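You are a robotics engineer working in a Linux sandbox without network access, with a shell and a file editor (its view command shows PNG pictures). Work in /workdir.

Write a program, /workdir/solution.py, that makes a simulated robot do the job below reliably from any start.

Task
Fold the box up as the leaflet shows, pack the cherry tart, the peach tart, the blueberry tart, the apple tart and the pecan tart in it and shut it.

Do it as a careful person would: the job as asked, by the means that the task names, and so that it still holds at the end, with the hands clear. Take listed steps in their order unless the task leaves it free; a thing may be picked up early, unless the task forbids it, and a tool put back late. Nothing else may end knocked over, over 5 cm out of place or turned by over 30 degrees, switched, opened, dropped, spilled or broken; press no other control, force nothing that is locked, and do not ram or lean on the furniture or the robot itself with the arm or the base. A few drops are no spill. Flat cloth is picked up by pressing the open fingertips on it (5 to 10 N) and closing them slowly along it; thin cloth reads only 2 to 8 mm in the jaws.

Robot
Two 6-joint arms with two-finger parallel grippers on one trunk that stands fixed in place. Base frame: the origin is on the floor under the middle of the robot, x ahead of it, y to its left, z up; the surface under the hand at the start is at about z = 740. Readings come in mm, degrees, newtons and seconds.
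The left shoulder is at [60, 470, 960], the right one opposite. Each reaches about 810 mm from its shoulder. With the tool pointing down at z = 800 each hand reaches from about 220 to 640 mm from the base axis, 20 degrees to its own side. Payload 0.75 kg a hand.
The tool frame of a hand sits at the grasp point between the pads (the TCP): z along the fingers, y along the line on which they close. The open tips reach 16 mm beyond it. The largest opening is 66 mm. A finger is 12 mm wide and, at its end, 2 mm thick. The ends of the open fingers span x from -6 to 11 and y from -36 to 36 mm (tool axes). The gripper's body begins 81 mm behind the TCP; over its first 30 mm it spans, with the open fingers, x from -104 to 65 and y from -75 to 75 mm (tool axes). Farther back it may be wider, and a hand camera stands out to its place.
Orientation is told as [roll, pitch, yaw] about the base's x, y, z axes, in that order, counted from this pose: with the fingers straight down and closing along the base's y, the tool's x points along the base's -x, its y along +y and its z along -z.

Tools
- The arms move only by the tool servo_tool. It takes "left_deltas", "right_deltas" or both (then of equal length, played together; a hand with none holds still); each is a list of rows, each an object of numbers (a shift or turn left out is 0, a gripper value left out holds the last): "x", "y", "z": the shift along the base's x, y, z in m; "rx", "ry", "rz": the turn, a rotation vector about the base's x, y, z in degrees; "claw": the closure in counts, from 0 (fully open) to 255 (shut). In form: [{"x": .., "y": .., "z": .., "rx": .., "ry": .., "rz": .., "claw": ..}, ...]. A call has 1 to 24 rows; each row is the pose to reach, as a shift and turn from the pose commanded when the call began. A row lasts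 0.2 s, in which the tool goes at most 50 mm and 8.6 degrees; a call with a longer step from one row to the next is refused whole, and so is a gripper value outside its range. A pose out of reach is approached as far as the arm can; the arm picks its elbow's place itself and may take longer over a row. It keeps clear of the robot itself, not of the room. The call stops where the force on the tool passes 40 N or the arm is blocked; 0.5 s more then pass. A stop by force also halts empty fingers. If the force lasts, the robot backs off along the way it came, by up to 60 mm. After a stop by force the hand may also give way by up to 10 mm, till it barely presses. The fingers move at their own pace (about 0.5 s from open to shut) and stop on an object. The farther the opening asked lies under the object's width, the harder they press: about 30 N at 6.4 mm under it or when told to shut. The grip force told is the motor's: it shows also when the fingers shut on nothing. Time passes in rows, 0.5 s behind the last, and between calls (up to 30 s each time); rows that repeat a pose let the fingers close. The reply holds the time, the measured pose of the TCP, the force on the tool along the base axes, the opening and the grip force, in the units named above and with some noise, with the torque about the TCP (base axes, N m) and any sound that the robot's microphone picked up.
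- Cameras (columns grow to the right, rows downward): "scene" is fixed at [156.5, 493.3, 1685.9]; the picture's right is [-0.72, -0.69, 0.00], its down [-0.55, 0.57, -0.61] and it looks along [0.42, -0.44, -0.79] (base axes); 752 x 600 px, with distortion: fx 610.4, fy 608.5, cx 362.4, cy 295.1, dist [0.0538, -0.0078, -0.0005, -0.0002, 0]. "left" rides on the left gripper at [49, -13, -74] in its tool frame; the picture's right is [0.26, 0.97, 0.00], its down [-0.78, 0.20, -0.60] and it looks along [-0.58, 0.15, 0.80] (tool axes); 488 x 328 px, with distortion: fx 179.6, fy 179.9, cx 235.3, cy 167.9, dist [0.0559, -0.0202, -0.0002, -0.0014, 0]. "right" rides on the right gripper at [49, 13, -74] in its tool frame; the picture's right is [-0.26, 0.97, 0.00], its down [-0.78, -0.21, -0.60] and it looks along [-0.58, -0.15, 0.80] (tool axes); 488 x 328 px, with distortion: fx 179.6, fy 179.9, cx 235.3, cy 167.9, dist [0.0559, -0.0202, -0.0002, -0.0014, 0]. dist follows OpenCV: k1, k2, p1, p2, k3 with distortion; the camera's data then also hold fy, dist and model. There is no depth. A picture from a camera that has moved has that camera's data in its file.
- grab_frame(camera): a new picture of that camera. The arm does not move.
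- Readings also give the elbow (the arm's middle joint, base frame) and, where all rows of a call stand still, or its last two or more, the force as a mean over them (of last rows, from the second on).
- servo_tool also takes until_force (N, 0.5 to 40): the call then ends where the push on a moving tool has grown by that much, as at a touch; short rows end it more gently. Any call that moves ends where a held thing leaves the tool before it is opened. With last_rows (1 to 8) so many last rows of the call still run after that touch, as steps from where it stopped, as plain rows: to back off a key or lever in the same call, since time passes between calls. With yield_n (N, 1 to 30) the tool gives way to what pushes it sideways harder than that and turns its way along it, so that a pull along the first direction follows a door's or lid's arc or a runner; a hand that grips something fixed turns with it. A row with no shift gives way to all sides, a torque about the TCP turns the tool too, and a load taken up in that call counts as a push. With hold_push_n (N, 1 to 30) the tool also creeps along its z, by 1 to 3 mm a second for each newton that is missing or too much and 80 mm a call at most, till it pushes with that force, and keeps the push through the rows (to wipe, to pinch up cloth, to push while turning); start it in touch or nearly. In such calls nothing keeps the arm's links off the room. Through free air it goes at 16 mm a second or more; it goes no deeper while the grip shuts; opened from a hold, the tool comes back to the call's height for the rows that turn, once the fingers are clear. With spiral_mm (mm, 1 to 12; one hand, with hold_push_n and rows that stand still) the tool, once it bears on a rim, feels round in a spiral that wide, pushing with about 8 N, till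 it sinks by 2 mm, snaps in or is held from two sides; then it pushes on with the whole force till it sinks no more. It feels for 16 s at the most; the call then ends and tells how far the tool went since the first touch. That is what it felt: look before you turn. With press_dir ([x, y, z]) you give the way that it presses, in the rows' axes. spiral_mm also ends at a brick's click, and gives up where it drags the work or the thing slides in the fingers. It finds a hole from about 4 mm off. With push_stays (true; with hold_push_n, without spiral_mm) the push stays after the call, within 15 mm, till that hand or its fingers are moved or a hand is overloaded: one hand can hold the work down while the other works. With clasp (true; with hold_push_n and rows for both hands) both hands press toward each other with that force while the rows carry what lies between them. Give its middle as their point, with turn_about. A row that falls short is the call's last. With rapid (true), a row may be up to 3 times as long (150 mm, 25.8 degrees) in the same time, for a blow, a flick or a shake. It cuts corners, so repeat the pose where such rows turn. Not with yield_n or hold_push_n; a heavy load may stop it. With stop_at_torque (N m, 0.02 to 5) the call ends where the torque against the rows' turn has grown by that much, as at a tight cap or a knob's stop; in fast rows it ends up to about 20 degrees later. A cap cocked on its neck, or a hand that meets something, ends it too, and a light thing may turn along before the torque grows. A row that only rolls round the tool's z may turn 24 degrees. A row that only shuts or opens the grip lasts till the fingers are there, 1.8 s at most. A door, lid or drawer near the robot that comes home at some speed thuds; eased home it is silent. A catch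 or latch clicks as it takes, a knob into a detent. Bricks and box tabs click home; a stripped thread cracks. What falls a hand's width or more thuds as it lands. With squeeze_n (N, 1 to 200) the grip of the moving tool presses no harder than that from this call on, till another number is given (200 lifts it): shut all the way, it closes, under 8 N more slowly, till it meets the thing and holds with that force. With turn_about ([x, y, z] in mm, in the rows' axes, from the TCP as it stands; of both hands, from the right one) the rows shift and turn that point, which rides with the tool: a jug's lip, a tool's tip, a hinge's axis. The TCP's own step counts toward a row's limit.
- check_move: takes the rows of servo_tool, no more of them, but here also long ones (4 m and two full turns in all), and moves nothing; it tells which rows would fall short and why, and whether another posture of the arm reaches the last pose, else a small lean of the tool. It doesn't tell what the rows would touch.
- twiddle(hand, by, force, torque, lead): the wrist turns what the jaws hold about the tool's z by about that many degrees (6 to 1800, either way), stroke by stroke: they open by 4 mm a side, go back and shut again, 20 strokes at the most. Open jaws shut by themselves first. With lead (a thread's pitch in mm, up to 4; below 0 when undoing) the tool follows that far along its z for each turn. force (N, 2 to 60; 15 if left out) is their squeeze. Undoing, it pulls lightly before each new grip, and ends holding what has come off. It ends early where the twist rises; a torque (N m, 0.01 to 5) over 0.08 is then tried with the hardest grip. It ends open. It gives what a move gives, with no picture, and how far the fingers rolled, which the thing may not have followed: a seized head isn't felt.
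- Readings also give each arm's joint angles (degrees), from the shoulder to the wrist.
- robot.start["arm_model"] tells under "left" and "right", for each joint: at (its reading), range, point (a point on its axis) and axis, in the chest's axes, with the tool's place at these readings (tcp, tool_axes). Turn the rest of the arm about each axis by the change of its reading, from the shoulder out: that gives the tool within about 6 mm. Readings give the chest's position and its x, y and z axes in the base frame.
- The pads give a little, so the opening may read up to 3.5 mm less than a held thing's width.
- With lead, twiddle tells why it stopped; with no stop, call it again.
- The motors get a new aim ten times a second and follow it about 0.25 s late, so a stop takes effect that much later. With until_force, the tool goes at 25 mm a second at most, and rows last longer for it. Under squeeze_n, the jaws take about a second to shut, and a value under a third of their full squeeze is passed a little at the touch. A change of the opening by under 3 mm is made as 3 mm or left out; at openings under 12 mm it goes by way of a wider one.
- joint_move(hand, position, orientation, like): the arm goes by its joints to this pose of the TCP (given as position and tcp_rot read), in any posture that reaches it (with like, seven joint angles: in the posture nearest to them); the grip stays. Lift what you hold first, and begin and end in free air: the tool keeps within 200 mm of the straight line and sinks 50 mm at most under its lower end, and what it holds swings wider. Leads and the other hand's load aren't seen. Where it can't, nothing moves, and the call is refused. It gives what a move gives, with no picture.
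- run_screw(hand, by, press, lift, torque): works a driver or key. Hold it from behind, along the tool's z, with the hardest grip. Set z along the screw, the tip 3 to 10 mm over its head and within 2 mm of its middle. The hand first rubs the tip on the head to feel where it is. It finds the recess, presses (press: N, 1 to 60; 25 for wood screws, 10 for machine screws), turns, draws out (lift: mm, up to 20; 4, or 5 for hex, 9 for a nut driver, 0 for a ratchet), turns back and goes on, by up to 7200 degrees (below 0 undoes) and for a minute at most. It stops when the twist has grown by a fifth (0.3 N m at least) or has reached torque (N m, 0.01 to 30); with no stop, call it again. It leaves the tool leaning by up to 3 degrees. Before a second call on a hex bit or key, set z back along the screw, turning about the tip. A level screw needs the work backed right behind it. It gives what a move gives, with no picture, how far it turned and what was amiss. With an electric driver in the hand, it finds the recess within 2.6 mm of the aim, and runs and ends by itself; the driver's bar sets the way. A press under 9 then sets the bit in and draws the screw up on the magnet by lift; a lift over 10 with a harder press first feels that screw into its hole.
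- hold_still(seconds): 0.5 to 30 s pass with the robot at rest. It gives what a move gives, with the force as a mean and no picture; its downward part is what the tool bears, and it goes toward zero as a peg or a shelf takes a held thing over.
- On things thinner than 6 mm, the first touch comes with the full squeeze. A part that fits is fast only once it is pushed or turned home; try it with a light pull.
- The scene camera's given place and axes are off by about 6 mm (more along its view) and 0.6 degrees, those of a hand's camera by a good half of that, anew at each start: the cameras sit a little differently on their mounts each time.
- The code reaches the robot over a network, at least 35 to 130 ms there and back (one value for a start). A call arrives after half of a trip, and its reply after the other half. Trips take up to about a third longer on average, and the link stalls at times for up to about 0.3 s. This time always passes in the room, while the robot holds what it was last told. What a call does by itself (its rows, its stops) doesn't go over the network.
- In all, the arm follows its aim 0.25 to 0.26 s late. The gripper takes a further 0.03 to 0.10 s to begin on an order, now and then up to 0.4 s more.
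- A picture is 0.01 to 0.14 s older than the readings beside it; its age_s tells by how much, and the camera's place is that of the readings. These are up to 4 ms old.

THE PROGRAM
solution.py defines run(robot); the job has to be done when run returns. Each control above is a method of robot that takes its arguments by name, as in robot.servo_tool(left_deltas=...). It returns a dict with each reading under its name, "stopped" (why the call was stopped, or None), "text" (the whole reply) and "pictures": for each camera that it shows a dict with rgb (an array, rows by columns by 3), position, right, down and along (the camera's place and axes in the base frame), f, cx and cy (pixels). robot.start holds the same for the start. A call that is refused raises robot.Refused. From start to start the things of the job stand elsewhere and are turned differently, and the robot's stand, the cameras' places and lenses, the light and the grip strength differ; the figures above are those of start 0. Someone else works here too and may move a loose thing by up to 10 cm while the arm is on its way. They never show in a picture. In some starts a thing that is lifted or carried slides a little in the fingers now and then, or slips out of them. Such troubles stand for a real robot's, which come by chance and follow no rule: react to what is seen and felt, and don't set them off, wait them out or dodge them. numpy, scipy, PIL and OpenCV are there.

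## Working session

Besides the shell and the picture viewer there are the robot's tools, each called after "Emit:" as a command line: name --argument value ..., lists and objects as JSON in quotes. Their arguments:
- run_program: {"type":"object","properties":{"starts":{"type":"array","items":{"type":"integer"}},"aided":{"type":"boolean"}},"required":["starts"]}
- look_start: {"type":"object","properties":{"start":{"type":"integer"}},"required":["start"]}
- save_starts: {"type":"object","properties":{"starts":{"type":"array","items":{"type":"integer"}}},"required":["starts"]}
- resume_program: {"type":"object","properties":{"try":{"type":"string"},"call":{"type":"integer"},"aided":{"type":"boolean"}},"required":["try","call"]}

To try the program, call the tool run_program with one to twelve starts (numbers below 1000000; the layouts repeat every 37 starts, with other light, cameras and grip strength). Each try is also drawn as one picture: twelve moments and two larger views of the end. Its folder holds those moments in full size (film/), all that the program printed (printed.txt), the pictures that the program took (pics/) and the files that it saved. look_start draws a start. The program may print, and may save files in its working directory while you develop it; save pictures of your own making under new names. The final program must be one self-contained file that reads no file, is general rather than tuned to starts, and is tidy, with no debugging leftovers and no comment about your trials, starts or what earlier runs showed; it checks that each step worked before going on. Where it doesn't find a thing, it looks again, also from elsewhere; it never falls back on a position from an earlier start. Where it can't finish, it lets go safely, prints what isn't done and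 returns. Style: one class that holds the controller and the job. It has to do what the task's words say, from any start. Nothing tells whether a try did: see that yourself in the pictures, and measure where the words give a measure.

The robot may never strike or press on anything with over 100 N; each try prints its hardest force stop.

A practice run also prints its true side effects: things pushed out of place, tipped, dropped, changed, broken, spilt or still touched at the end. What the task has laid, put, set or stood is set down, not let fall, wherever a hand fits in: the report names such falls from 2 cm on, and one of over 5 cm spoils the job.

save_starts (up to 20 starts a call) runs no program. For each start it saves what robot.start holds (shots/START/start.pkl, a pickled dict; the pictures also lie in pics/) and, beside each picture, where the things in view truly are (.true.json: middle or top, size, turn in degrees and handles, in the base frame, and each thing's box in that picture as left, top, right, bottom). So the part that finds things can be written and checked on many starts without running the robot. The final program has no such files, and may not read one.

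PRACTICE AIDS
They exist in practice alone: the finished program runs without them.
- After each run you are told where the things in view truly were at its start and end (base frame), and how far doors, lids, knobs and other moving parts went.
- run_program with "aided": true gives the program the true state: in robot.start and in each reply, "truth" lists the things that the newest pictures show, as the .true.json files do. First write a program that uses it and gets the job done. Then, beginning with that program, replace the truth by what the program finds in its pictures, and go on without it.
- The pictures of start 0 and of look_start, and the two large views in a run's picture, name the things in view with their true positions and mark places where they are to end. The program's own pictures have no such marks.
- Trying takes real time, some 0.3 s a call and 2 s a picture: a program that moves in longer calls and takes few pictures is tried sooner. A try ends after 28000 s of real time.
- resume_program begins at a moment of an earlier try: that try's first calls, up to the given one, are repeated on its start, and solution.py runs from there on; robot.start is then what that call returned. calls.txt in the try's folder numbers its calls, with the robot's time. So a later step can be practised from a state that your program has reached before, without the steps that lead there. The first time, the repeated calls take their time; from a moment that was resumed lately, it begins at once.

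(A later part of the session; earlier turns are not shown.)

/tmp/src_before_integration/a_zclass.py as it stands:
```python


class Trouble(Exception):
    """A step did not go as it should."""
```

```bash
cd /workdir; cat src/a_head.py src/a_vision.py
```

```text
"""Fold a mailer box, pack five tarts in it and shut it, with two soft arms.

Lengths are in mm, angles in degrees and forces in N.  The box frame has its origin on the
table under the middle of the box's floor, y toward the lid and z up.
"""
import re
from contextlib import suppress
from functools import partial
from itertools import product
from types import SimpleNamespace

import cv2
import numpy as np
from scipy.spatial.transform import Rotation


def vec(*values):
    return np.array(values, float)


def unit(v):
    return np.asarray(v, float) / np.linalg.norm(v)


def sin(angle):
    return np.sin(np.radians(angle))


def cos(angle):
    return np.cos(np.radians(angle))


def heading(v):
    return np.degrees(np.arctan2(v[1], v[0]))


def wrap(angle):
    return (angle + 180) % 360 - 180


def turn(rotvec):
    return Rotation.from_rotvec(np.asarray(rotvec, float), degrees=True).as_matrix()


def rotvec(R):
    return Rotation.from_matrix(R).as_rotvec(degrees=True)


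def about_y(a):
    return np.array([[cos(a), 0, sin(a)], [0, 1, 0], [-sin(a), 0, cos(a)]])


def about_z(a):
    return np.array([[cos(a), -sin(a), 0], [sin(a), cos(a), 0], [0, 0, 1]])


def facing(azimuth, tilt, roll):
    """Tool axes for fingers that point toward an azimuth, tilted from straight down.

    With roll 0 the jaws close level and the camera is underneath; with roll 90 or -90 the
    finger on that side of the tool's y is the lower one."""
    return about_z(azimuth) @ about_y(-tilt) @ DOWN @ about_z(-roll)


X, Y, Z = np.eye(3)
DOWN = np.diag([-1.0, 1.0, -1.0])
TABLE = 740.0

# The arms: waist, shoulder, elbow, forearm roll, wrist pitch, wrist roll.
HANDS = ('left', 'right')
SIDE = {'left': 1.0, 'right': -1.0}
JOINT_MIN = vec(-175, -104, 2, -175, -105, -175)
JOINT_MAX = vec(175, 70, 178, 175, 126, 175)
STIFFNESS = vec(0.75, 4.6, 3.96, 1.36, 0.65, 0.18)  # N m per degree
UPPER_ARM, FOREARM, WRIST = vec(59.55, 0, 300), 300.0, 199.75
WIDE = 66.0
TIP = (3, 0, 16)  # a point of the fingers: tool x, finger (-1, 1, or 0 for between them), tool z
GRASP = (3, 0, 0)
HULL = vec((3, -35, 16), (3, 35, 16), (0, -75, -81), (0, 75, -81), (-104, 0, -81), (65, 0, -81))  # of a hand


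def chain(hand, q):
    """The TCP's pose, and a point and the axis of each joint."""
    s = SIDE[hand]
    shoulder = vec(60, 470 * s, 960)
    waist = about_z(-s * q[0])
    upper = waist @ about_y(q[1])
    elbow = shoulder + upper @ UPPER_ARM
    fore = upper @ about_y(q[2])
    wrist = elbow + FOREARM * fore[:, 2]
    rolled = fore @ about_z(-s * q[3])
    R = rolled @ about_y(q[4]) @ about_z(-s * q[5])
    points = np.array([shoulder, shoulder, elbow, wrist, wrist, wrist])
    axes = np.array([-s * Z, waist[:, 1], waist[:, 1], -s * fore[:, 2], rolled[:, 1], -s * R[:, 2]])
    return wrist + WRIST * R[:, 2], R, points, axes


def forward(hand, q):
    return chain(hand, q)[:2]


def inverse(hand, p, R, near=None):
    """Joint angles for a TCP pose, with the wrist as near as may be to a given posture."""
    s = SIDE[hand]
    w = p - WRIST * R[:, 2] - vec(60, 470 * s, 960)
    upper, kink = np.linalg.norm(UPPER_ARM), heading(UPPER_ARM[::-2])
    bend = np.degrees(np.arccos(np.clip((w @ w - upper ** 2 - FOREARM ** 2) / (2 * upper * FOREARM), -1, 1)))
    lean = heading((w[2], np.hypot(w[0], w[1]))) - heading((upper + FOREARM * cos(bend), FOREARM * sin(bend)))
    M = (about_z(heading(w)) @ about_y(lean + bend)).T @ R
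    pitch = np.degrees(np.arccos(np.clip(M[2, 2], -1, 1)))
    postures = [vec(-s * heading(w), lean - kink, bend + kink, -s * heading(k * M[:2, 2]), k * pitch,
                    -s * heading((-k * M[2, 0], k * M[2, 1]))) for k in (1, -1)]
    if near is None:
        return postures[0]
    return min((near + wrap(q - near) for q in postures), key=lambda q: np.abs(q - near).sum())


def slack(hand, q):
    """How far each joint sags under gravity, and how far its friction holds it back."""
    p, R, points, axes = chain(hand, q)

    def lever(joint, point):
        return np.cross(point - points[joint], -Z) @ axes[joint] / 1000

    bracket = points[3] - 100 * R[:, 0]
    load = 2.41 * lever(1, points[2]) + 1.18 * lever(1, points[3]) + 0.53 * lever(1, p)
    sag = vec(0, 0.15 + load, 0.3, 2.9 * lever(3, p) + 1.8 * lever(3, bracket),
              1.15 * lever(4, p) + 0.78 * lever(4, bracket), 0)
    return sag, vec(0.18, 0.58 + 0.5 * abs(load), 0.45, 0.2, 0.25, 0.25)


def ease(hand, points, R):
    """By how many degrees fingertips at some places leave the joints within range, and elbow and wrist bent."""
    q = np.array([inverse(hand, point - R @ TIP, R) for point in points])
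    return min((q - JOINT_MIN).min(), (JOINT_MAX - q).min(), q[:, 4].min() / 2 - 4, q[:, 2].min() / 2 - 12)


def easy_axes(hand, points, tilts):
    """Axes for level jaws, with the first of some tilts that gets a hand to some places at ease."""
    outward = heading(np.mean(points, axis=0) - vec(60, 470 * SIDE[hand], 0))
    choices = [facing(outward - SIDE[hand] * inward, tilt, 0) for tilt in tilts for inward in (0, 30, 60, 90)]
    return max(choices, key=lambda R: min(ease(hand, points, R), 4))


# The blank: each panel's parent, the outward normal and the place of its crease, and its outline.
CARD = 3.0


def mirrored(half):
    return half + [(-x, y) for x, y in half[::-1]]


PANELS = {
    'floor': (None, None, 0, mirrored([(91.5, -96.5), (91.5, 96.5)])),
    'front': ('floor', -Y, 96.5, mirrored([(92.9, -145.5), (92.9, -96.5)])),
    'top': ('front', -Y, 144.3, mirrored([(89.2, -151.3), (89.2, -144.3)])),
    'inner': ('top', -Y, 151.3, mirrored([(86, -196.8), (89.2, -151.3)])),
    'back': ('floor', Y, 96.5, mirrored([(92, 96.5), (92, 146)])),
    'lid': ('back', Y, 145, mirrored([(88, 145), (88, 328)])),
    'flap': ('lid', Y, 328, mirrored([(82.6, 328), (70.8, 368.5)])),
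}
for sign in (-1, 1):
    for kind, parent, normal, crease, outline in (
            ('side', 'floor', sign * X, 91.5, [(91.5, -94.2), (139.8, -94.2), (139.8, 94.2), (91.5, 94.2)]),
            ('front ear', ('side', sign), -Y, 93.5,
             [(95.3, -152.2), (128.4, -152.2), (138, -133.2), (138, -93.5), (95.3, -93.5)]),
            ('back ear', ('side', sign), Y, 93.5,
             [(95, 93.5), (138, 93.5), (138, 129.9), (128.2, 149.6), (95, 149.6)]),
            ('wing', 'lid', sign * X, 86.5, [(86.5, 152), (99, 157.5), (110, 168), (120, 181), (127.5, 196),
                                             (127.5, 306.5), (86.5, 320.7)])):
        PANELS[kind, sign] = (parent, normal, crease, [(sign * x, y) for x, y in outline[::sign]])


def folded(panel, angles):
    """Rotation and shift that take a panel from its place in the flat blank to its folded place."""
    parent, normal, crease, _ = PANELS[panel]
    if parent is None:
        return np.eye(3), np.zeros(3)
    R, shift = folded(parent, angles)
    fold, pivot = turn(np.cross(normal, Z) * angles.get(panel, 0)), normal * crease + Z * CARD / 2
    return R @ fold, shift + R @ (pivot - fold @ pivot)


def on_panel(panel, angles, x, y, z=CARD / 2):
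    R, shift = folded(panel, angles)
    return R @ vec(x, y, z) + shift


# ---- Seeing the box: its model's edges are matched with the pictures' ----

def solid(panel, outline, top=CARD, white=True):
    """A convex piece of the blank: its planes, which of them are white, and points along its edges."""
    corners = np.c_[outline, np.zeros(len(outline))]
    creases = [PANELS[other][1:3] for other in PANELS if other != 'floor' and panel in (other, PANELS[other][0])]
    planes, points = [(*Z, top, white), (*-Z, 0, white)], []
    for a, b in zip(corners, np.roll(corners, -1, 0)):
        along, count = unit(b - a), int(np.linalg.norm(b - a) / 5)
        normal = np.cross(along, Z) * np.sign(np.cross(along, Z) @ (a - corners.mean(0)))
        planes.append((*normal, normal @ a, any(abs((a + b) / 2 @ n - at) < 1.7 for n, at in creases)))
        points += [(*a + (b - a) * (i + 0.5) / count + z * Z, *along) for i in range(count) for z in (0, CARD)]
    return list(PANELS).index(panel), np.array(planes), np.array(points)


SOLIDS = [solid(panel, PANELS[panel][3]) for panel in PANELS]
for sign in (-1, 1):
    SOLIDS += [solid('inner', vec((33.7, -196.7), (34.5, -199.8), (67, -199.8), (67.8, -196.7)) * (sign, 1)),
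               solid('floor', vec((32, -91.2), (32, -86.9), (68.8, -86.9), (68.8, -91.2)) * (sign, 1), 3.05, False)]
SAMPLES = np.vstack([points for _, _, points in SOLIDS])
OWNERS = np.concatenate([np.full(len(points), owner) for owner, _, points in SOLIDS])
DIRECTIONS = 12


def arm_cover(data, joints):
    """Where the arms' links show in a picture."""
    cover = np.zeros(data['rgb'].shape[:2], np.uint8)
    for hand, q in joints.items():
        _, R, (shoulder, _, elbow, wrist, _, _), _ = chain(hand, q)
        kink = shoulder + about_z(-SIDE[hand] * q[0]) @ about_y(q[1]) @ (UPPER_ARM * Z)
        ends = np.array([shoulder, kink, elbow, wrist, wrist + 110 * R[:, 2]]) - data['position']
        balls = np.linspace(ends[:-1], ends[1:], 20).reshape(-1, 3) @ vec(data['right'], data['down'], data['along']).T
        for x, y, z in balls[balls[:, 2] > 100]:
            scale = data['f'] / z
            cv2.circle(cover, (int(data['cx'] + x * scale), int(data['cy'] + y * scale)), int(40 * scale), 1, -1)
    return cover


def picture(camera, data, joints):
    """A picture with its lens, and for each direction how plainly white card gives way to brown."""
    rgb = data['rgb'].astype(np.float32)
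    red, blue = (cv2.GaussianBlur(rgb[..., channel], (0, 0), 0.7) + 6 for channel in (0, 2))
    hue = cv2.GaussianBlur(np.log(red / blue), (0, 0), 1.0)
    fall, browning = (np.dstack([cv2.Sobel(image, -1, 1, 0), cv2.Sobel(image, -1, 0, 1)]) / 8
                      for image in (-blue, hue))
    steepness = np.linalg.norm(fall, axis=2) + 1e-6
    fall /= steepness[..., None]
    strength = steepness / cv2.GaussianBlur(blue, (0, 0), 4) * np.clip((fall * browning).sum(2) / 0.025, 0, 1) / 0.08
    edges = np.array([strength * np.maximum(fall @ np.float32((cos(a), sin(a))), 0) ** 6
                      for a in np.arange(DIRECTIONS) * 360 / DIRECTIONS])
    light = rgb.max(2) / np.percentile(rgb.max(2), 90)
    dark = (light < 0.25) | (light < 0.42) & (hue < np.median(hue[light > 0.9]) + 0.12)
    robot = cv2.dilate(cv2.morphologyEx(dark.astype(np.uint8), cv2.MORPH_OPEN, np.ones((7, 7))), np.ones((5, 5)))
    if camera not in HANDS:
        robot |= arm_cover(data, joints)
    clear = np.pad(robot[2:-2, 2:-2] == 0, 2)
    lens = np.array([[data['f'], 0, data['cx']], [0, data['fy'], data['cy']], [0, 0, 1]])
    return SimpleNamespace(camera=camera, q=joints.get(camera), rgb=rgb, edges=edges * clear, clear=clear, lens=lens,
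                           distortion=vec(*data['dist']), widened={})


def camera_pose(shot, belief):
    """A camera's place and axes in the base frame."""
    p, R = (np.zeros(3), np.eye(3)) if shot.q is None else forward(shot.camera, shot.q + belief['bias', shot.camera])
    mount = belief['mount', shot.camera]
    return p + R @ mount[:3], R @ belief['axes', shot.camera] @ turn(mount[3:])


def project(shot, belief, points):
    """The pixels of points in the base frame; far outside the picture for what lies behind."""
    eye, axes = camera_pose(shot, belief)
    x, y, z = np.moveaxis((points - eye) @ axes, -1, 0)
    x, y = x / np.maximum(z, 1e-3), y / np.maximum(z, 1e-3)
    k1, k2, p1, p2, _ = shot.distortion
    r2 = np.minimum(x * x + y * y, 3.2)
    grow = 1 + r2 * (k1 + k2 * r2)
    return np.stack([x * grow + 2 * p1 * x * y + p2 * (r2 + 2 * x * x),
                     y * grow + 2 * p2 * x * y + p1 * (r2 + 2 * y * y)], -1) * np.diag(shot.lens)[:2] + shot.lens[:2, 2]


def at_pixels(image, pixels, *layer):
    """An image's values at the nearest pixels; those outside get the border's."""
    column, row = np.moveaxis(np.clip(pixels + 0.5, 0, vec(*image.shape[:-3:-1]) - 1).astype(int), -1, 0)
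    return image[(*layer, row, column)]


def in_base(box, points):
    return points @ about_z(box[2]).T + vec(*box[:2], TABLE)


def placed(belief):
    """The rotation and the shift of every panel."""
    return tuple(map(np.array, zip(*(folded(panel, belief) for panel in PANELS))))


def edge_ends(placing, chosen, signs=1):
    """Points on the box's edges and their neighbours 1 mm along them, in the box frame."""
    R, shift = placing[0][OWNERS[chosen]], placing[1][OWNERS[chosen]]
    points = np.einsum('nij,nj->ni', R, SAMPLES[chosen, :3]) + shift
    return np.array([points, points + (np.einsum('nij,nj->in', R, SAMPLES[chosen, 3:]) * signs).T])


def cast(eye, rays, placing):
    """How far rays get before they meet the box, and whether they meet it where it is white."""
    depth, white = np.full(len(rays), np.inf), np.zeros(len(rays), bool)
    for owner, planes, _ in SOLIDS:
        normals = planes[:, :3] @ placing[0][owner].T
        rate = normals @ rays.T + 1e-12
        reach = (planes[:, 3] + normals @ (placing[1][owner] - eye))[:, None] / rate
        entries = np.where(rate < 0, reach, -np.inf)
        entry = entries.max(0)
        met = (entry > 0) & (entry < depth) & (entry < np.where(rate > 0, reach, np.inf).min(0))
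        depth[met], white[met] = entry[met], planes[entries[:, met].argmax(0), 4]
    return depth, white


def expected_edges(shot, belief, chosen=None):
    """The samples at which a camera should see white meet brown, and which way round."""
    chosen = np.arange(len(SAMPLES)) if chosen is None else chosen
    placing, box = placed(belief), belief['box']
    eye = (camera_pose(shot, belief)[0] - vec(*box[:2], TABLE)) @ about_z(box[2])
    points, ahead = edge_ends(placing, chosen)
    distance = np.linalg.norm(points - eye, axis=1)
    rays = (points - eye) / distance[:, None]
    across = np.cross(rays, ahead - points)
    across *= 0.6 / shot.lens[0, 0] / (np.linalg.norm(across, axis=1, keepdims=True) + 1e-9)
    depth, white = (a.reshape(2, -1) for a in cast(eye, np.vstack([rays - across, rays + across]), placing))
    seen = (white[0] != white[1]) & (depth.min(0) > distance - 6)
    return chosen[seen], np.where(white[0], 1, -1)[seen]


def edge_pixels(shot, belief, ends):
    """Where edges show, their normals toward the brown side, the nearest direction, and their weights."""
    pixels, ahead = project(shot, belief, ends)
    along = ahead - pixels
    length = np.linalg.norm(along, axis=-1) + 1e-9
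    normals = along[..., ::-1] * (-1, 1) / length[..., None]
    direction = np.rint(heading(np.moveaxis(normals, -1, 0)) * DIRECTIONS / 360).astype(int) % DIRECTIONS
    return pixels, normals, direction, np.minimum(length, 1) * at_pixels(shot.clear, pixels)


def support(shot, belief, ends, leeway):
    """How well a picture bears edges out, given some mm of leeway."""
    distance = np.linalg.norm(camera_pose(shot, belief)[0] - in_base(belief['box'], np.zeros(3)))
    leeway = int(np.ceil(leeway * shot.lens[0, 0] / max(distance, 180)))
    if leeway not in shot.widened:
        disc = cv2.getStructuringElement(cv2.MORPH_ELLIPSE, (2 * leeway + 1,) * 2)
        shot.widened[leeway] = np.array([cv2.GaussianBlur(cv2.dilate(np.minimum(layer, 1), disc), (0, 0), leeway / 2)
                                         for layer in shot.edges])
    pixels, _, direction, weights = edge_pixels(shot, belief, ends)
    return np.sum(weights * (at_pixels(shot.widened[leeway], pixels, direction) - 0.3), axis=-1)


def hangs_from(panel, panels):
    """Whether a panel is one of some panels or hangs from one of them."""
    return panel is not None and (panel in panels or hangs_from(PANELS[panel][0], panels))


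def carried_by(panels):
    """Which samples move with some panels."""
    return np.array([hangs_from(panel, panels) for panel in PANELS])[OWNERS]


def search_place(shots, belief, reach, swing, step, doubtful=()):
    """The box's place, out of a grid round the believed one, that the pictures bear out best."""
    shifts = np.arange(-(reach // step), reach // step + 1) * step
    shifts = np.array([(x, y, 0) for x in shifts for y in shifts])
    turns = np.arange(-(swing * 3 // step), swing * 3 // step + 1) * step / 3
    scores = np.zeros((len(turns), len(shifts)))
    sure = np.flatnonzero(~carried_by(doubtful))
    for shot in shots:
        chosen, signs = expected_edges(shot, belief, sure)
        every = len(chosen) // 150 + 1
        ends = edge_ends(placed(belief), chosen[::every], signs[::every])
        for row, yaw in zip(scores, turns):
            trials = in_base(belief['box'] + yaw * Z, ends)[:, None] + shifts[:, None]
            row += every * support(shot, belief, trials, 0.7 * step)
    row, column = np.unravel_index(scores.argmax(), scores.shape)
    return {**belief, 'box': belief['box'] + shifts[column] + turns[row] * Z}, scores.max()


def search_angles(shots, belief, grid, leeway):
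    """The angles of some panels, out of a grid, that the pictures bear out best."""
    samples = np.flatnonzero(carried_by(grid))[::3]

    def score(trial):
        return sum(support(shot, trial, in_base(trial['box'], edge_ends(
            placed(trial), *expected_edges(shot, trial, samples))), leeway) for shot in shots)

    return max(({**belief, **dict(zip(grid, angles))} for angles in product(*grid.values())), key=score)


def match(shot, belief, reach):
    """For each edge that should show, the best edge in the picture within some pixels of it."""
    chosen, signs = expected_edges(shot, belief)
    ends = in_base(belief['box'], edge_ends(placed(belief), chosen, signs))
    pixels, normals, direction, weights = edge_pixels(shot, belief, ends)
    steps = np.arange(-reach, reach + 0.1, 0.5)
    lines = (pixels[:, None] + normals[:, None] * steps[:, None]).astype(np.float32)
    profiles = np.zeros(lines.shape[:2])
    for layer in np.unique(direction):
        own = lines[direction == layer]
        profiles[direction == layer] = cv2.remap(shot.edges[layer], own[..., 0], own[..., 1], cv2.INTER_CUBIC)
    before, peaks, after = profiles[:, :-2], profiles[:, 1:-1], profiles[:, 2:]
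    merit = np.minimum(peaks, 1) * (peaks >= before) * (peaks > after) * (1 - 0.6 * (steps[1:-1] / reach) ** 2)
    best = np.arange(len(merit)), merit.argmax(1)
    bend = np.minimum(before[best] - 2 * peaks[best] + after[best], -1e-6)
    offsets = steps[best[1] + 1] + np.clip((before[best] - after[best]) / bend / 4, -0.5, 0.5)
    kept = weights > 0
    return SimpleNamespace(shot=shot, chosen=chosen[kept], signs=signs[kept], normals=normals[kept],
                           targets=(pixels + normals * offsets[:, None])[kept], weights=weights[kept],
                           found=(merit[best] > 0.25)[kept])


def misses(seen, belief, placing):
    points = in_base(belief['box'], edge_ends(placing, seen.chosen)[0])
    return np.sum((project(seen.shot, belief, points) - seen.targets) * seen.normals, axis=1)


def adjust(matches, belief, prior, spreads, noise, rounds=2):
    """Robust least squares on the entries of a belief that have a spread.  Also tells their errors."""
    widths = np.hstack(list(spreads.values()))
    cuts = np.cumsum([np.size(spread) for spread in spreads.values()])[:-1]
    x, x0 = (np.hstack([source[key] for key in spreads]) for source in (belief, prior))
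    weights = np.concatenate([seen.weights * seen.found for seen in matches])

    def entries(x):
        return {key: part if len(part) > 1 else part[0] for key, part in zip(spreads, np.split(x, cuts))}

    def residuals(x):
        trial = {**belief, **entries(x)}
        placing = placed(trial)
        return np.concatenate([misses(seen, trial, placing) for seen in matches])

    for _ in range(rounds):
        r = residuals(x)
        J = np.array([residuals(x + 0.01 * step) - r for step in np.eye(len(x))]) / 0.01
        change = np.zeros(len(x))
        for _ in range(5):
            trust = weights / (noise ** 2 + (r + change @ J) ** 2) / 4
            information = (J * trust) @ J.T + np.diag(widths ** -2.0)
            change = -np.linalg.solve(information, J @ (trust * r) + (x - x0) / widths ** 2)
        x = x + change
    return {**belief, **entries(x)}, entries(np.sqrt(np.diag(np.linalg.inv(information))))


def refine(shots, belief, prior, spreads, reaches=(6, 4, 2.5)):
    """Match and adjust in turns.  Tells the belief, its errors and the last matches."""
    for reach in reaches:
        matches = [match(shot, belief, reach) for shot in shots]
        belief, errors = adjust(matches, belief, prior, spreads, reach / 4, 1)
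    return belief, errors, matches


def agreement(matches, belief, panels=('floor',)):
    """How much edge that moves with some panels lies where it should in the pictures, and how much should show."""
    placing, counted = placed(belief), carried_by(panels)
    shown = [seen.weights * counted[seen.chosen] for seen in matches]
    good = [seen.found & (np.abs(misses(seen, belief, placing)) < 1.5) for seen in matches]
    return sum(map(np.dot, shown, good)), sum(map(np.sum, shown))


def guesses(shots, prior, panels):
    """Beliefs to start a fit from, ever farther from what was believed before."""
    belief, _ = search_place(shots, prior, 15, 5, 3, panels)
    yield belief
    if panels:
        yield nudged(shots, belief, panels)
    belief, _ = search_place(shots, prior, 120, 40, 8, panels)
    for panel in panels:
        linked = [other for other in panels if hangs_from(other, [panel])][:2]
        belief = search_angles(shots, belief, {other: np.arange(-40.0, 121, 10) for other in linked}, 7)
    yield nudged(shots, belief, panels)


def nudged(shots, belief, panels):
    for panel in panels:
        belief = search_angles(shots, belief, {panel: belief[panel] + vec(0, -4, 4, -8, 8, -12, 12)}, 3)
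    return belief


def track(shots, prior, panels):
    """What new pictures tell of the box's place and of some panels, and the share of its edges that agree."""
    spreads = {panel: 10 if panel in panels else 2 for panel in PANELS if panel in panels or prior[panel]}
    spreads['box'] = vec(10, 10, 4)
    for shot in shots:
        spreads.update({('bias', shot.camera): vec(0.05, 0.08, 0.1, 0.1, 0.15, 0.2)} if shot.camera in HANDS else
                       {('mount', shot.camera): vec(1, 1, 1, 0.05, 0.05, 0.05)})
    best, best_share = prior, -1
    for number, guess in enumerate(guesses(shots, prior, panels)):
        belief, errors, matches = refine(shots, guess, guess, spreads, (8, 6, 4, 2.5))
        good, shown = agreement(matches, belief)
        share = good / max(shown, 50) * (errors['box'].max() < 4)
        for panel in panels:
            good, shown = agreement(matches, belief, [panel])
            share -= max(0.8 - good / max(shown, 15), 0) / 2 / len(panels)
        if share > best_share + 0.03:
            best, best_share = belief, share
        if best_share > 0.8 and (number or not panels):
            break
    return best, best_share


def calibrate(shots, nominal, central):
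    """Fit the flat blank, the arms' errors and the cameras' mounts to pictures from many places.

    Also tells how many of the pictures disagree with the result."""
    prior, _ = max((search_place([shot], nominal, 225, 180, 15) for shot in central), key=lambda found: found[1])
    matches = []
    for shot in shots:
        belief, _ = search_place([shot], prior, 60, 12, 8)
        spreads = {'box': vec(30, 30, 10), ('mount', shot.camera): vec(5, 5, 5, 1, 1, 1)}
        if shot.camera in HANDS:
            spreads['bias', shot.camera] = vec(1, 1, 1, 1, 1, 6)
        belief, _, seen = refine([shot], belief, belief, spreads, (10, 7, 5, 3, 2.5))
        good, shown = agreement(seen, belief)
        if good > max(60, 0.7 * shown):
            matches += seen
    if not matches:
        return prior, len(shots)
    spreads = {'box': vec(30, 30, 10), ('mount', 'scene'): vec(8, 8, 8, 1, 1, 1)}
    for hand in HANDS:
        spreads['bias', hand], spreads['mount', hand] = vec(0.6, 0.6, 0.8, 1.5, 1.5, 6), vec(2.5, 2.5, 4, 0.4, 0.4, 0.4)
    belief = prior
    for noise in (20, 5, 1.5):
        belief, _ = adjust(matches, belief, prior, spreads, noise, 1)
    belief, _, matches = refine(shots, belief, prior, spreads, (4, 2.5))
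    return belief, sum(good < 0.6 * shown - 20 for good, shown in (agreement([seen], belief) for seen in matches))
```

```bash
cd /workdir; cat src/a_wtarts.py src/a_zclass.py src/b_motion.py src/d_look.py
```

```text
# ---- Seeing the tarts: a disc of filling in a ring of crust ----

FILLINGS = {'cherry': (112, 38, 38), 'peach': (195, 122, 42), 'blueberry': (50, 42, 56),
            'apple': (178, 152, 72), 'pecan': (85, 58, 43)}
CRUST, GROUND = (160, 120, 68), (140, 115, 80)
DISC, FACE = 20.5, 8.0  # the filling's radius, and its height over the tart's middle
ON_BOARD, ON_TABLE, IN_BOX = TABLE + 20, TABLE + 10, TABLE + 10 + CARD  # heights of a tart's middle


def tint(rgb):
    red, green, blue = np.moveaxis(np.log(np.maximum(rgb, 0) + 8), -1, 0)
    return np.float32([3 * (green - red), 1.5 * (blue - green), 0.6 * green])


def tint_at(shot, belief, points):
    return tint(cv2.remap(shot.rgb, project(shot, belief, points).astype(np.float32), None, cv2.INTER_LINEAR))


def measure_tart(shot, belief, name, middle):
    """Fit a circle to a filling near a place.

    Tells the share of the circle that shows, the tart's middle at the height given, and its middle
    as its apparent size has it."""
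    contrast = tint(vec(*CRUST)) - tint(vec(*FILLINGS[name]))
    spokes = np.array([(cos(a), sin(a), 0) for a in range(0, 360, 9)])
    design, circle = spokes + Z, vec(0, 0, DISC)
    for reach in (9, 5, 3):
        radii = np.r_[np.arange(10), circle[2] + np.arange(-reach - 1.5, reach + 1.6, 0.5)]
        points = middle + vec(*circle[:2], FACE) + spokes[:, None] * radii[:, None]
        crust = np.tensordot(contrast / (contrast @ contrast), tint_at(shot, belief, points), 1)
        crust = cv2.GaussianBlur(np.clip(crust[:, 10:] - np.median(crust[:, :10]), 0, 0.9), (5, 1), 0)
        rise = crust[:, 6:] - crust[:, :-6]
        lengths, plain = radii[13:-3][rise.argmax(1)] + spokes @ circle, rise.max(1) > 0.25
        for _ in range(5):
            trust = design.T * plain / (1 + ((lengths - design @ circle) / (reach / 3)) ** 2)
            circle += np.linalg.solve(trust @ design + np.eye(3) / 10, trust @ (lengths - design @ circle))
    eye, face = camera_pose(shot, belief)[0], middle + vec(*circle[:2], FACE)
    share = np.mean(plain & (np.abs(lengths - design @ circle) < 1.6)) * (abs(circle[2] - DISC) < 4.5)
    return share, face - FACE * Z, eye + (face - eye) * DISC / circle[2] - FACE * Z


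def sight_tarts(shot, belief, middle, reach):
    """Each place within a square where a picture shows a filling: a score, the kind and the tart's middle."""
    steps = np.arange(-reach - 30, reach + 30, 2.5)
    grid = middle + np.stack(np.meshgrid(steps, steps, 0.0, indexing='ij'), -1)[:, :, 0]
    r = np.hypot(*np.mgrid[-11:12, -11:12]) * 2.5
    weight = np.float32((r < 29) * np.where(r < 16, 0.4, 1))
    weight /= weight.sum()

    def mean(image, factor=1.0):
        return cv2.filter2D(image, -1, weight * factor)

    layers, sightings = tint_at(shot, belief, grid + FACE * Z), []
    variance = np.maximum(sum(mean(layer ** 2) - mean(layer) ** 2 for layer in layers), 0)
    for name, filling in FILLINGS.items():
        model = tint(np.dstack([np.interp(r, DISC + vec(-1, 2, 4, 6), channel)
                                for channel in zip(filling, CRUST, CRUST, GROUND)]))
        model -= np.sum(model * weight, axis=(1, 2), keepdims=True)
        expected = np.sum(model ** 2 * weight)
        likeness = sum(map(mean, layers, model)) / np.sqrt(expected * (variance + expected / 10))
        peaks = (likeness > 0.35) & (likeness == cv2.dilate(likeness, np.ones((15, 15))))
        for score, place in zip(likeness[peaks], grid[peaks]):
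            share, place, _ = measure_tart(shot, belief, name, place)
            if share > 0.65:
                sightings.append((score + share, name, place))
    return sightings


def name_tarts(sightings, names):
    """Give each name to one of the places sighted, by the look of the filling where that is possible."""
    found = {}
    for by_look in (True, False):
        for _, kind, place in sorted(sightings, key=lambda sighting: -sighting[0]):
            free = [name for name in names if name not in found and (name == kind or not by_look)]
            if free and all(np.linalg.norm(place - other) > 40 for other in found.values()):
                found[free[0]] = place
    return found


# Views for a left hand, mirrored for the right: x and y looked at, azimuth, tilt, roll, distance.
TART_VIEWS = ((330, 450, 0, 5, 0, 320), (480, 450, 0, 12, 0, 320))
BOX_VIEWS = ((370, 170, 0, 5, 0, 320), (400, 120, -90, 35, 0, 170), (340, 150, -90, 50, 90, 150),
             (470, 160, -90, 10, 90, 100), (430, 170, -45, 20, -30, 130))
SLOTS = vec((0, 0), (-39, -50), (39, -50), (-39, 50), (39, 50))
HELD = (3, 0, 13)  # where a tart's middle is between the fingers


class BoxJob:
    """The controller and the job."""

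    def __init__(self, robot):
        self.robot = robot
        self.state = robot.start
        self.set_frame(0, 0, 0)
        self.angles = {panel: 0.0 for panel in PANELS}
        self.arms = {hand: SimpleNamespace(bias=np.zeros(6), opening=WIDE) for hand in HANDS}
        self.front, self.back, self.near, self.lane = 'left', 'right', 1, 0
        self.calibration, self.tarts, self.packed = self.given_mounts(), {}, {}
        self.clicked = False

    # ---- Where the arms are ----

    def joints(self, hand):
        """The joint angles as read, refined by the finer reading of the tool's pose."""
        near = np.delete(vec(*self.state[hand + '_joint angles']), 2)
        R = Rotation.from_euler('xyz', self.state[hand + '_tcp_rot'], degrees=True).as_matrix() @ DOWN
        return inverse(hand, vec(*self.state[hand + '_position']), R, near)

    def pose(self, hand):
        """The TCP's true pose in the base frame."""
        return forward(hand, self.joints(hand) + self.arms[hand].bias)

    def tool_point(self, tip, opening):
        return vec(tip[0], tip[1] * opening / 2, tip[2])

    def place(self, hand, tip=TIP):
        """Where a point of the fingers is, in the box frame."""
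        p, R = self.pose(hand)
        return self.to_box(p + R @ self.tool_point(tip, self.state[hand + '_opening']))

    def aimed(self, hand, tip=TIP):
        """Where a point of the fingers was last sent, in the box frame."""
        arm = self.arms[hand]
        return self.to_box(arm.goal[0] + arm.goal[1] @ self.tool_point(tip, arm.opening))

    def to_box(self, point):
        return (point - self.origin) @ self.axes

    def to_base(self, point):
        return self.origin + np.asarray(point, float) @ self.axes.T

    def set_frame(self, x, y, yaw):
        self.box, self.origin, self.axes = vec(x, y, yaw), vec(x, y, TABLE), about_z(yaw)

    # ---- Moving ----

    def take_over(self, hand):
        """Start afresh from where the arm stands, with a commanded pose that is known exactly."""
        arm = self.arms[hand]
        arm.q, arm.goal = self.joints(hand), self.pose(hand)
        arm.way, arm.force = np.zeros(6), np.zeros(3)
        arm.command = p, R = forward(hand, arm.q - slack(hand, arm.q)[0])
        with suppress(self.robot.Refused):
            self.note(self.robot.joint_move(
                hand=hand, position=p.tolist(), like=np.insert(arm.q, 2, 0).tolist(),
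                orientation=Rotation.from_matrix(R @ DOWN).as_euler('xyz', degrees=True).tolist()))

    def command(self, hand, row):
        """The pose to ask for so that the soft arm reaches a row's pose and pushes with its force."""
        arm = self.arms[hand]
        q = inverse(hand, row.p, row.R, arm.q + arm.bias) - arm.bias
        arm.way = arm.way + (np.sign(q - arm.q) - arm.way) * (1 - np.exp(-np.abs(q - arm.q) / 0.06))
        arm.q, arm.goal, arm.opening, arm.force = q, (row.p, row.R), row.opening, row.force
        sag, friction = slack(hand, q)
        p, R, points, axes = chain(hand, q)
        torque = np.sum(np.cross(p + R @ row.tip - points, row.force) * axes, axis=1) / 1000
        asked = q - sag + friction * arm.way + torque / STIFFNESS
        if np.any(asked < JOINT_MIN) or np.any(asked > JOINT_MAX):
            raise RuntimeError(f'the {hand} hand cannot reach its place')
        return asked

    def rows(self, hand, points, R=None, tip=TIP, opening=None, force=None, step=35.0, least=1):
        """Rows that lead a point of the fingers through places in the box frame.

        R and opening are one value, reached at the first place, or one for each place.  The
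        force grows to its new value over the whole way."""
        arm = self.arms[hand]
        points = np.atleast_2d(np.asarray(points, float))
        last = (self.aimed(hand, tip), self.axes.T @ arm.goal[1], arm.opening)
        turns = np.broadcast_to(last[1] if R is None else R, (len(points), 3, 3))
        openings = np.broadcast_to(last[2] if opening is None else opening, len(points))
        path = []
        for target in zip(points, turns, openings):
            shift, swing, gape = target[0] - last[0], rotvec(target[1] @ last[1].T), target[2] - last[2]
            count = int(np.ceil(max(np.linalg.norm(shift) / step, np.linalg.norm(swing) / min(7, step),
                                    abs(gape) / (8 if tip[1] else 22), 1)))
            path += [(last[0] + shift * t, turn(swing * t) @ last[1], last[2] + gape * t)
                     for t in np.arange(1, count + 1) / count]
            last = target
        path += [last] * (least - len(path))
        change = 0 if force is None else self.axes @ vec(*force) - arm.force
        rows = []
        for i, (point, axes, gape) in enumerate(path):
            axes, local = self.axes @ axes, self.tool_point(tip, gape)
            rows.append(SimpleNamespace(p=self.to_base(point) - axes @ local, R=axes, opening=float(gape),
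                                        tip=local, force=arm.force + change * (i + 1) / len(path)))
        return rows

    def play(self, rows, **options):
        """Play rows for one hand or both.  Tells whether they ran to their end."""
        count = max(map(len, rows.values()))
        rows = {hand: own + own[-1:] * (count - len(own)) for hand, own in rows.items()}
        pushes = {hand: arm.force for hand, arm in self.arms.items() if hand not in rows and np.any(arm.force)}
        reached, stop = self.send(rows, options)
        for hand, force in pushes.items() if stop else ():
            self.send({hand: self.rows(hand, self.aimed(hand), force=force @ self.axes, least=3)}, {})
        if 'left the tool' in stop:
            # Card that slides out of a pinch ends a call, but does no harm.
            first = min(reached + 1, count - 1)
            return count == 1 or self.play({hand: own[first:] for hand, own in rows.items()}, **options)
        return reached == count

    def steps(self, rows):
        """The poses to ask for, in steps that the robot accepts, each with the number of its row."""
        kept = {hand: dict(vars(self.arms[hand])) for hand in rows}
        last = {hand: inverse(hand, *self.arms[hand].command, self.arms[hand].q) for hand in rows}
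        steps = []
        try:
            for number, together in enumerate(zip(*rows.values())):
                asked = {hand: self.command(hand, row) for hand, row in zip(rows, together)}
                parts = 1
                for hand in rows:
                    (p0, R0), (p1, R1) = forward(hand, last[hand]), forward(hand, asked[hand])
                    parts = max(parts, np.linalg.norm(p1 - p0) / 47, np.linalg.norm(rotvec(R1 @ R0.T)) / 8.1,
                                np.abs(asked[hand] - last[hand]).max() / 8.1)
                for t in np.arange(1, np.ceil(parts) + 1) / np.ceil(parts):
                    steps.append((number, {hand: (*forward(hand, last[hand] + t * (asked[hand] - last[hand])),
                                                  self.arms[hand].opening) for hand in rows}))
                last = asked
        except RuntimeError:
            for hand in rows:
                vars(self.arms[hand]).update(kept[hand])
            raise
        return steps

    def send(self, rows, options):
        """Send rows to the robot.  Tells how many of them it got through, and why it stopped."""
        steps = self.steps(rows)
        size = int(np.ceil(len(steps) / np.ceil(len(steps) / 24)))
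        for first in range(0, len(steps), size):
            numbers, poses = zip(*steps[first:first + size])
            self.note(self.robot.servo_tool(**{hand + '_deltas': [self.delta(hand, *pose[hand]) for pose in poses]
                                               for hand in rows}, **options))
            for hand in rows:
                self.arms[hand].command = poses[-1][hand][:2]
            stop = self.state['stopped'] or ''
            short = [hand for hand in rows if hand + ' hand out of reach' in self.state['text']]
            for hand in HANDS if stop else short:
                self.take_over(hand)
            if stop or short:
                row = re.search(r'row (\d+)', stop)
                return numbers[min(int(row.group(1)), len(numbers)) - 1 if row else 0], stop
        return steps[-1][0] + 1, ''

    def delta(self, hand, p, R, opening):
        p0, R0 = self.arms[hand].command
        values = (*(p - p0) / 1000, *rotvec(R @ R0.T), np.clip(255 * (1 - opening / WIDE), 0, 255))
        return dict(zip(('x', 'y', 'z', 'rx', 'ry', 'rz', 'claw'), map(float, values)))

    def note(self, reply):
        self.state = reply
        self.clicked |= 'click' in reply['text']

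    def wait(self, seconds):
        self.note(self.robot.hold_still(seconds=seconds))

    def move(self, hand, *way, **how):
        if not self.attempt(hand, *way, **how):
            raise RuntimeError(f'the {hand} hand was stopped')

    def attempt(self, hand, points, R=None, tip=TIP, opening=None, force=None, step=35.0, least=1, **options):
        """Move where a stop does no harm."""
        return self.play({hand: self.rows(hand, points, R, tip, opening, force, step, least)}, **options)

    def stay(self, hand):
        """Take the place where the hand has got to for its aim."""
        arm = self.arms[hand]
        arm.q, arm.goal = self.joints(hand), self.pose(hand)

    def push(self, hand):
        """The force with which the hand reads to push, in the box frame."""
        return -vec(*self.state[hand + '_force']) @ self.axes

    def swing(self, hand, point, R, tip=TIP, opening=None):
        """Go through free air to a pose in the box frame by the joints, which suits large turns."""
        arm = self.arms[hand]
        end = self.rows(hand, point, R, tip, opening, (0, 0, 0))[-1]
        start, goal = arm.q + arm.bias, inverse(hand, end.p, end.R)
        count = int(np.ceil(max(np.max(np.abs(goal - start) / vec(4, 4, 4, 7, 7, 7)), 3)))
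        poses = [forward(hand, q) for q in np.linspace(start, goal, count + 1)]
        lows = np.array([(p + HULL @ axes.T)[:, 2].min() for p, axes in poses])
        dips = np.maximum(np.linspace(lows[0], lows[-1], count + 1) - lows, 0)
        rows = [SimpleNamespace(**{**vars(end), 'p': p + dip * Z, 'R': axes}) for (p, axes), dip in zip(poses, dips)]
        if not self.play({hand: rows[1:]}):
            raise RuntimeError(f'the {hand} hand was stopped')

    def travel(self, hand, point, R, tip=TIP, opening=None, height=90.0, step=35.0):
        """Rise, cross over at a safe height and come down to a place."""
        here = self.aimed(hand)
        if here[2] < height - 1:
            self.move(hand, vec(*here[:2], height), force=(0, 0, 0))
        self.swing(hand, vec(*point[:2], max(height, point[2])), R, tip, opening)
        if point[2] < height:
            self.move(hand, point, tip=tip, step=step)

    def approach(self, hand, point, R, tip=TIP, opening=None, height=90.0):
        """Come down to a place at the box, with a last look at the box from above that place."""
        above = vec(*point[:2], height)
        self.travel(hand, above, R, tip, opening, height)
        if height > 50 and not self.glance(hand):
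            self.inspect(hand)
            self.travel(hand, above, R, tip, opening, height)
        self.move(hand, [above, point], R, tip)

    def press(self, hand, x, y, R, force, looking=True):
        """Hold the card down with the shut fingers."""
        there = np.any(self.arms[hand].force) and np.linalg.norm(self.aimed(hand)[:2] - (x, y)) < 80
        self.let_up(hand)
        (self.approach if looking and not there else self.travel)(hand, (x, y, 14), R, opening=0, height=14 if there else 90)
        self.move(hand, (x, y, CARD + 1), step=4)
        self.move(hand, (x, y, CARD + 1), force=(0, 0, -force), least=4)

    def let_up(self, hand):
        """Take the push off a hand and lift it clear of the card."""
        if np.any(self.arms[hand].force):
            here = self.place(hand)
            self.move(hand, here + Z, force=(0, 0, 0), least=3)
            self.move(hand, here + 14 * Z, step=7)

    def release(self, hand, opening):
        """Open the fingers in one step, and only then lift the limit on their squeeze."""
        self.arms[hand].opening = opening
        self.attempt(hand, self.place(hand), force=(0, 0, 0), least=4)
        self.attempt(hand, self.aimed(hand), squeeze_n=200)

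    def touch_down(self, hand, tip):
        """Lower a fingertip in small steps until it lags behind, and tell its height there."""
        start, lags, pushes = self.aimed(hand, tip), [], []
        for depth in np.arange(0, 8, 0.7):
            self.move(hand, start - depth * Z, tip=tip)
            lags.append(self.place(hand, tip)[2] - self.aimed(hand, tip)[2])
            pushes.append(-self.push(hand)[2])
            if lags[-1] > min(lags) + 1.7 or (pushes[-1] > min(pushes) + 4.5 and lags[-1] > min(lags) + 0.6):
                break
        self.stay(hand)
        return self.place(hand, tip)[2]

    # ---- Looking ----

    def belief(self):
        return {**self.calibration, **self.angles, 'box': self.box}

    def shoot(self, camera):
        data = self.robot.grab_frame(camera=camera)['pictures'][camera]
        return picture(camera, data, {hand: self.joints(hand) for hand in HANDS})

    def given_mounts(self):
        """How the cameras are mounted by the robot's own account."""
        mounts = {('bias', hand): np.zeros(6) for hand in HANDS}
        for camera, data in self.state['pictures'].items():
            p, R = self.pose(camera) if camera in HANDS else (np.zeros(3), np.eye(3))
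            axes = Rotation.from_matrix(vec(data['right'], data['down'], data['along']).T).as_matrix()
            mounts['axes', camera], mounts['mount', camera] = R.T @ axes, vec(*(data['position'] - p) @ R, 0, 0, 0)
        return mounts

    def view(self, x, y, azimuth, tilt, roll, distance):
        """Take a picture with each hand, from places that mirror each other."""
        for hand, side in SIDE.items():
            R = facing(azimuth * side, tilt, roll * side)
            point = self.to_box(vec(x, y * side, TABLE) - distance * R[:, 2])
            self.travel(hand, point, self.axes.T @ R, GRASP, WIDE, height=point[2])
        self.wait(0.5)
        return [self.shoot(hand) for hand in HANDS]

    def survey(self):
        """Find the flat blank and the tarts, and learn from the blank how arms and cameras truly stand."""
        sides = [shot for view in TART_VIEWS for shot in self.view(*view)] + [self.shoot('scene')]
        shots = [shot for view in BOX_VIEWS for shot in self.view(*view)] + [self.shoot('scene')]
        belief, misfits = calibrate(shots, {**self.belief(), 'box': vec(400, 0, 180)}, shots[:2] + shots[-1:])
        self.expect(misfits < 2, 'the pictures of the blank do not agree')
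        self.calibration = {key: belief[key] for key in self.calibration}
        self.set_frame(*belief['box'])
        for hand in HANDS:
            self.arms[hand].bias = belief['bias', hand]
            self.stay(hand)
        self.near = 1 if cos(self.box[2]) < 0 else -1
        self.front, self.back = HANDS[::self.near]
        self.spot_tarts(sides)

    def glance(self, hand, *panels):
        """Find the box and the angles of some panels from where a hand stands.  Tells if they were plain."""
        belief, share = track([self.shoot(hand), self.shoot('scene')], self.belief(), panels)
        if share > 0.62:
            self.set_frame(*belief['box'])
            self.angles = {panel: belief[panel] for panel in PANELS}
        return share > 0.62

    def headroom(self):
        """A height at which the fingers pass over all of the box."""
        return max(edge_ends(placed(self.angles), slice(None))[0, :, 2].max() + 45, 130)

    def inspect(self, hand, *panels):
        """Look at the box from above, and from other places while a doubt remains."""
        end, height = self.end_of(hand), self.headroom()
        x, y, z = edge_ends(placed(self.angles), carried_by(panels or ['floor']))[0].mean(0)
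        self.let_up(hand)
        for tilt, skew, least in ((12, 30, 90), (25, 0, 90), (45, 15, 140), (35, 45, 180)):
            R = self.lengthwise(hand, tilt, upright=False, skew=skew)
            spot = vec(np.clip(x, -50, 50), y, z) - R[:, 2] * (height - z) / cos(tilt)
            spot[1] = end * max(end * spot[1], least)
            if ease(hand, [self.to_base(spot)], self.axes @ R) > 2:
                self.travel(hand, spot, R, opening=WIDE, height=height)
                if self.glance(hand, *panels):
                    return
        raise RuntimeError('the box cannot be made out')

    def look(self, hand, *panels):
        if not self.glance(hand, *panels):
            self.inspect(hand, *panels)

    def spot_tarts(self, shots):
        """Note the tarts that some pictures show on either side of the table, outside the box."""
        sightings = [sighting for shot in shots for hand, side in SIDE.items() if shot.camera in (hand, 'scene')
                     for sighting in sight_tarts(shot, self.belief(), vec(500, 300 * side, ON_BOARD), 400)
                     if np.abs(self.to_box(sighting[2])[:2]).max() > 95]
        self.tarts = name_tarts(sightings, [name for name in FILLINGS if name not in self.packed])

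    def expect(self, condition, complaint):
        if not condition:
            raise RuntimeError(complaint)
```

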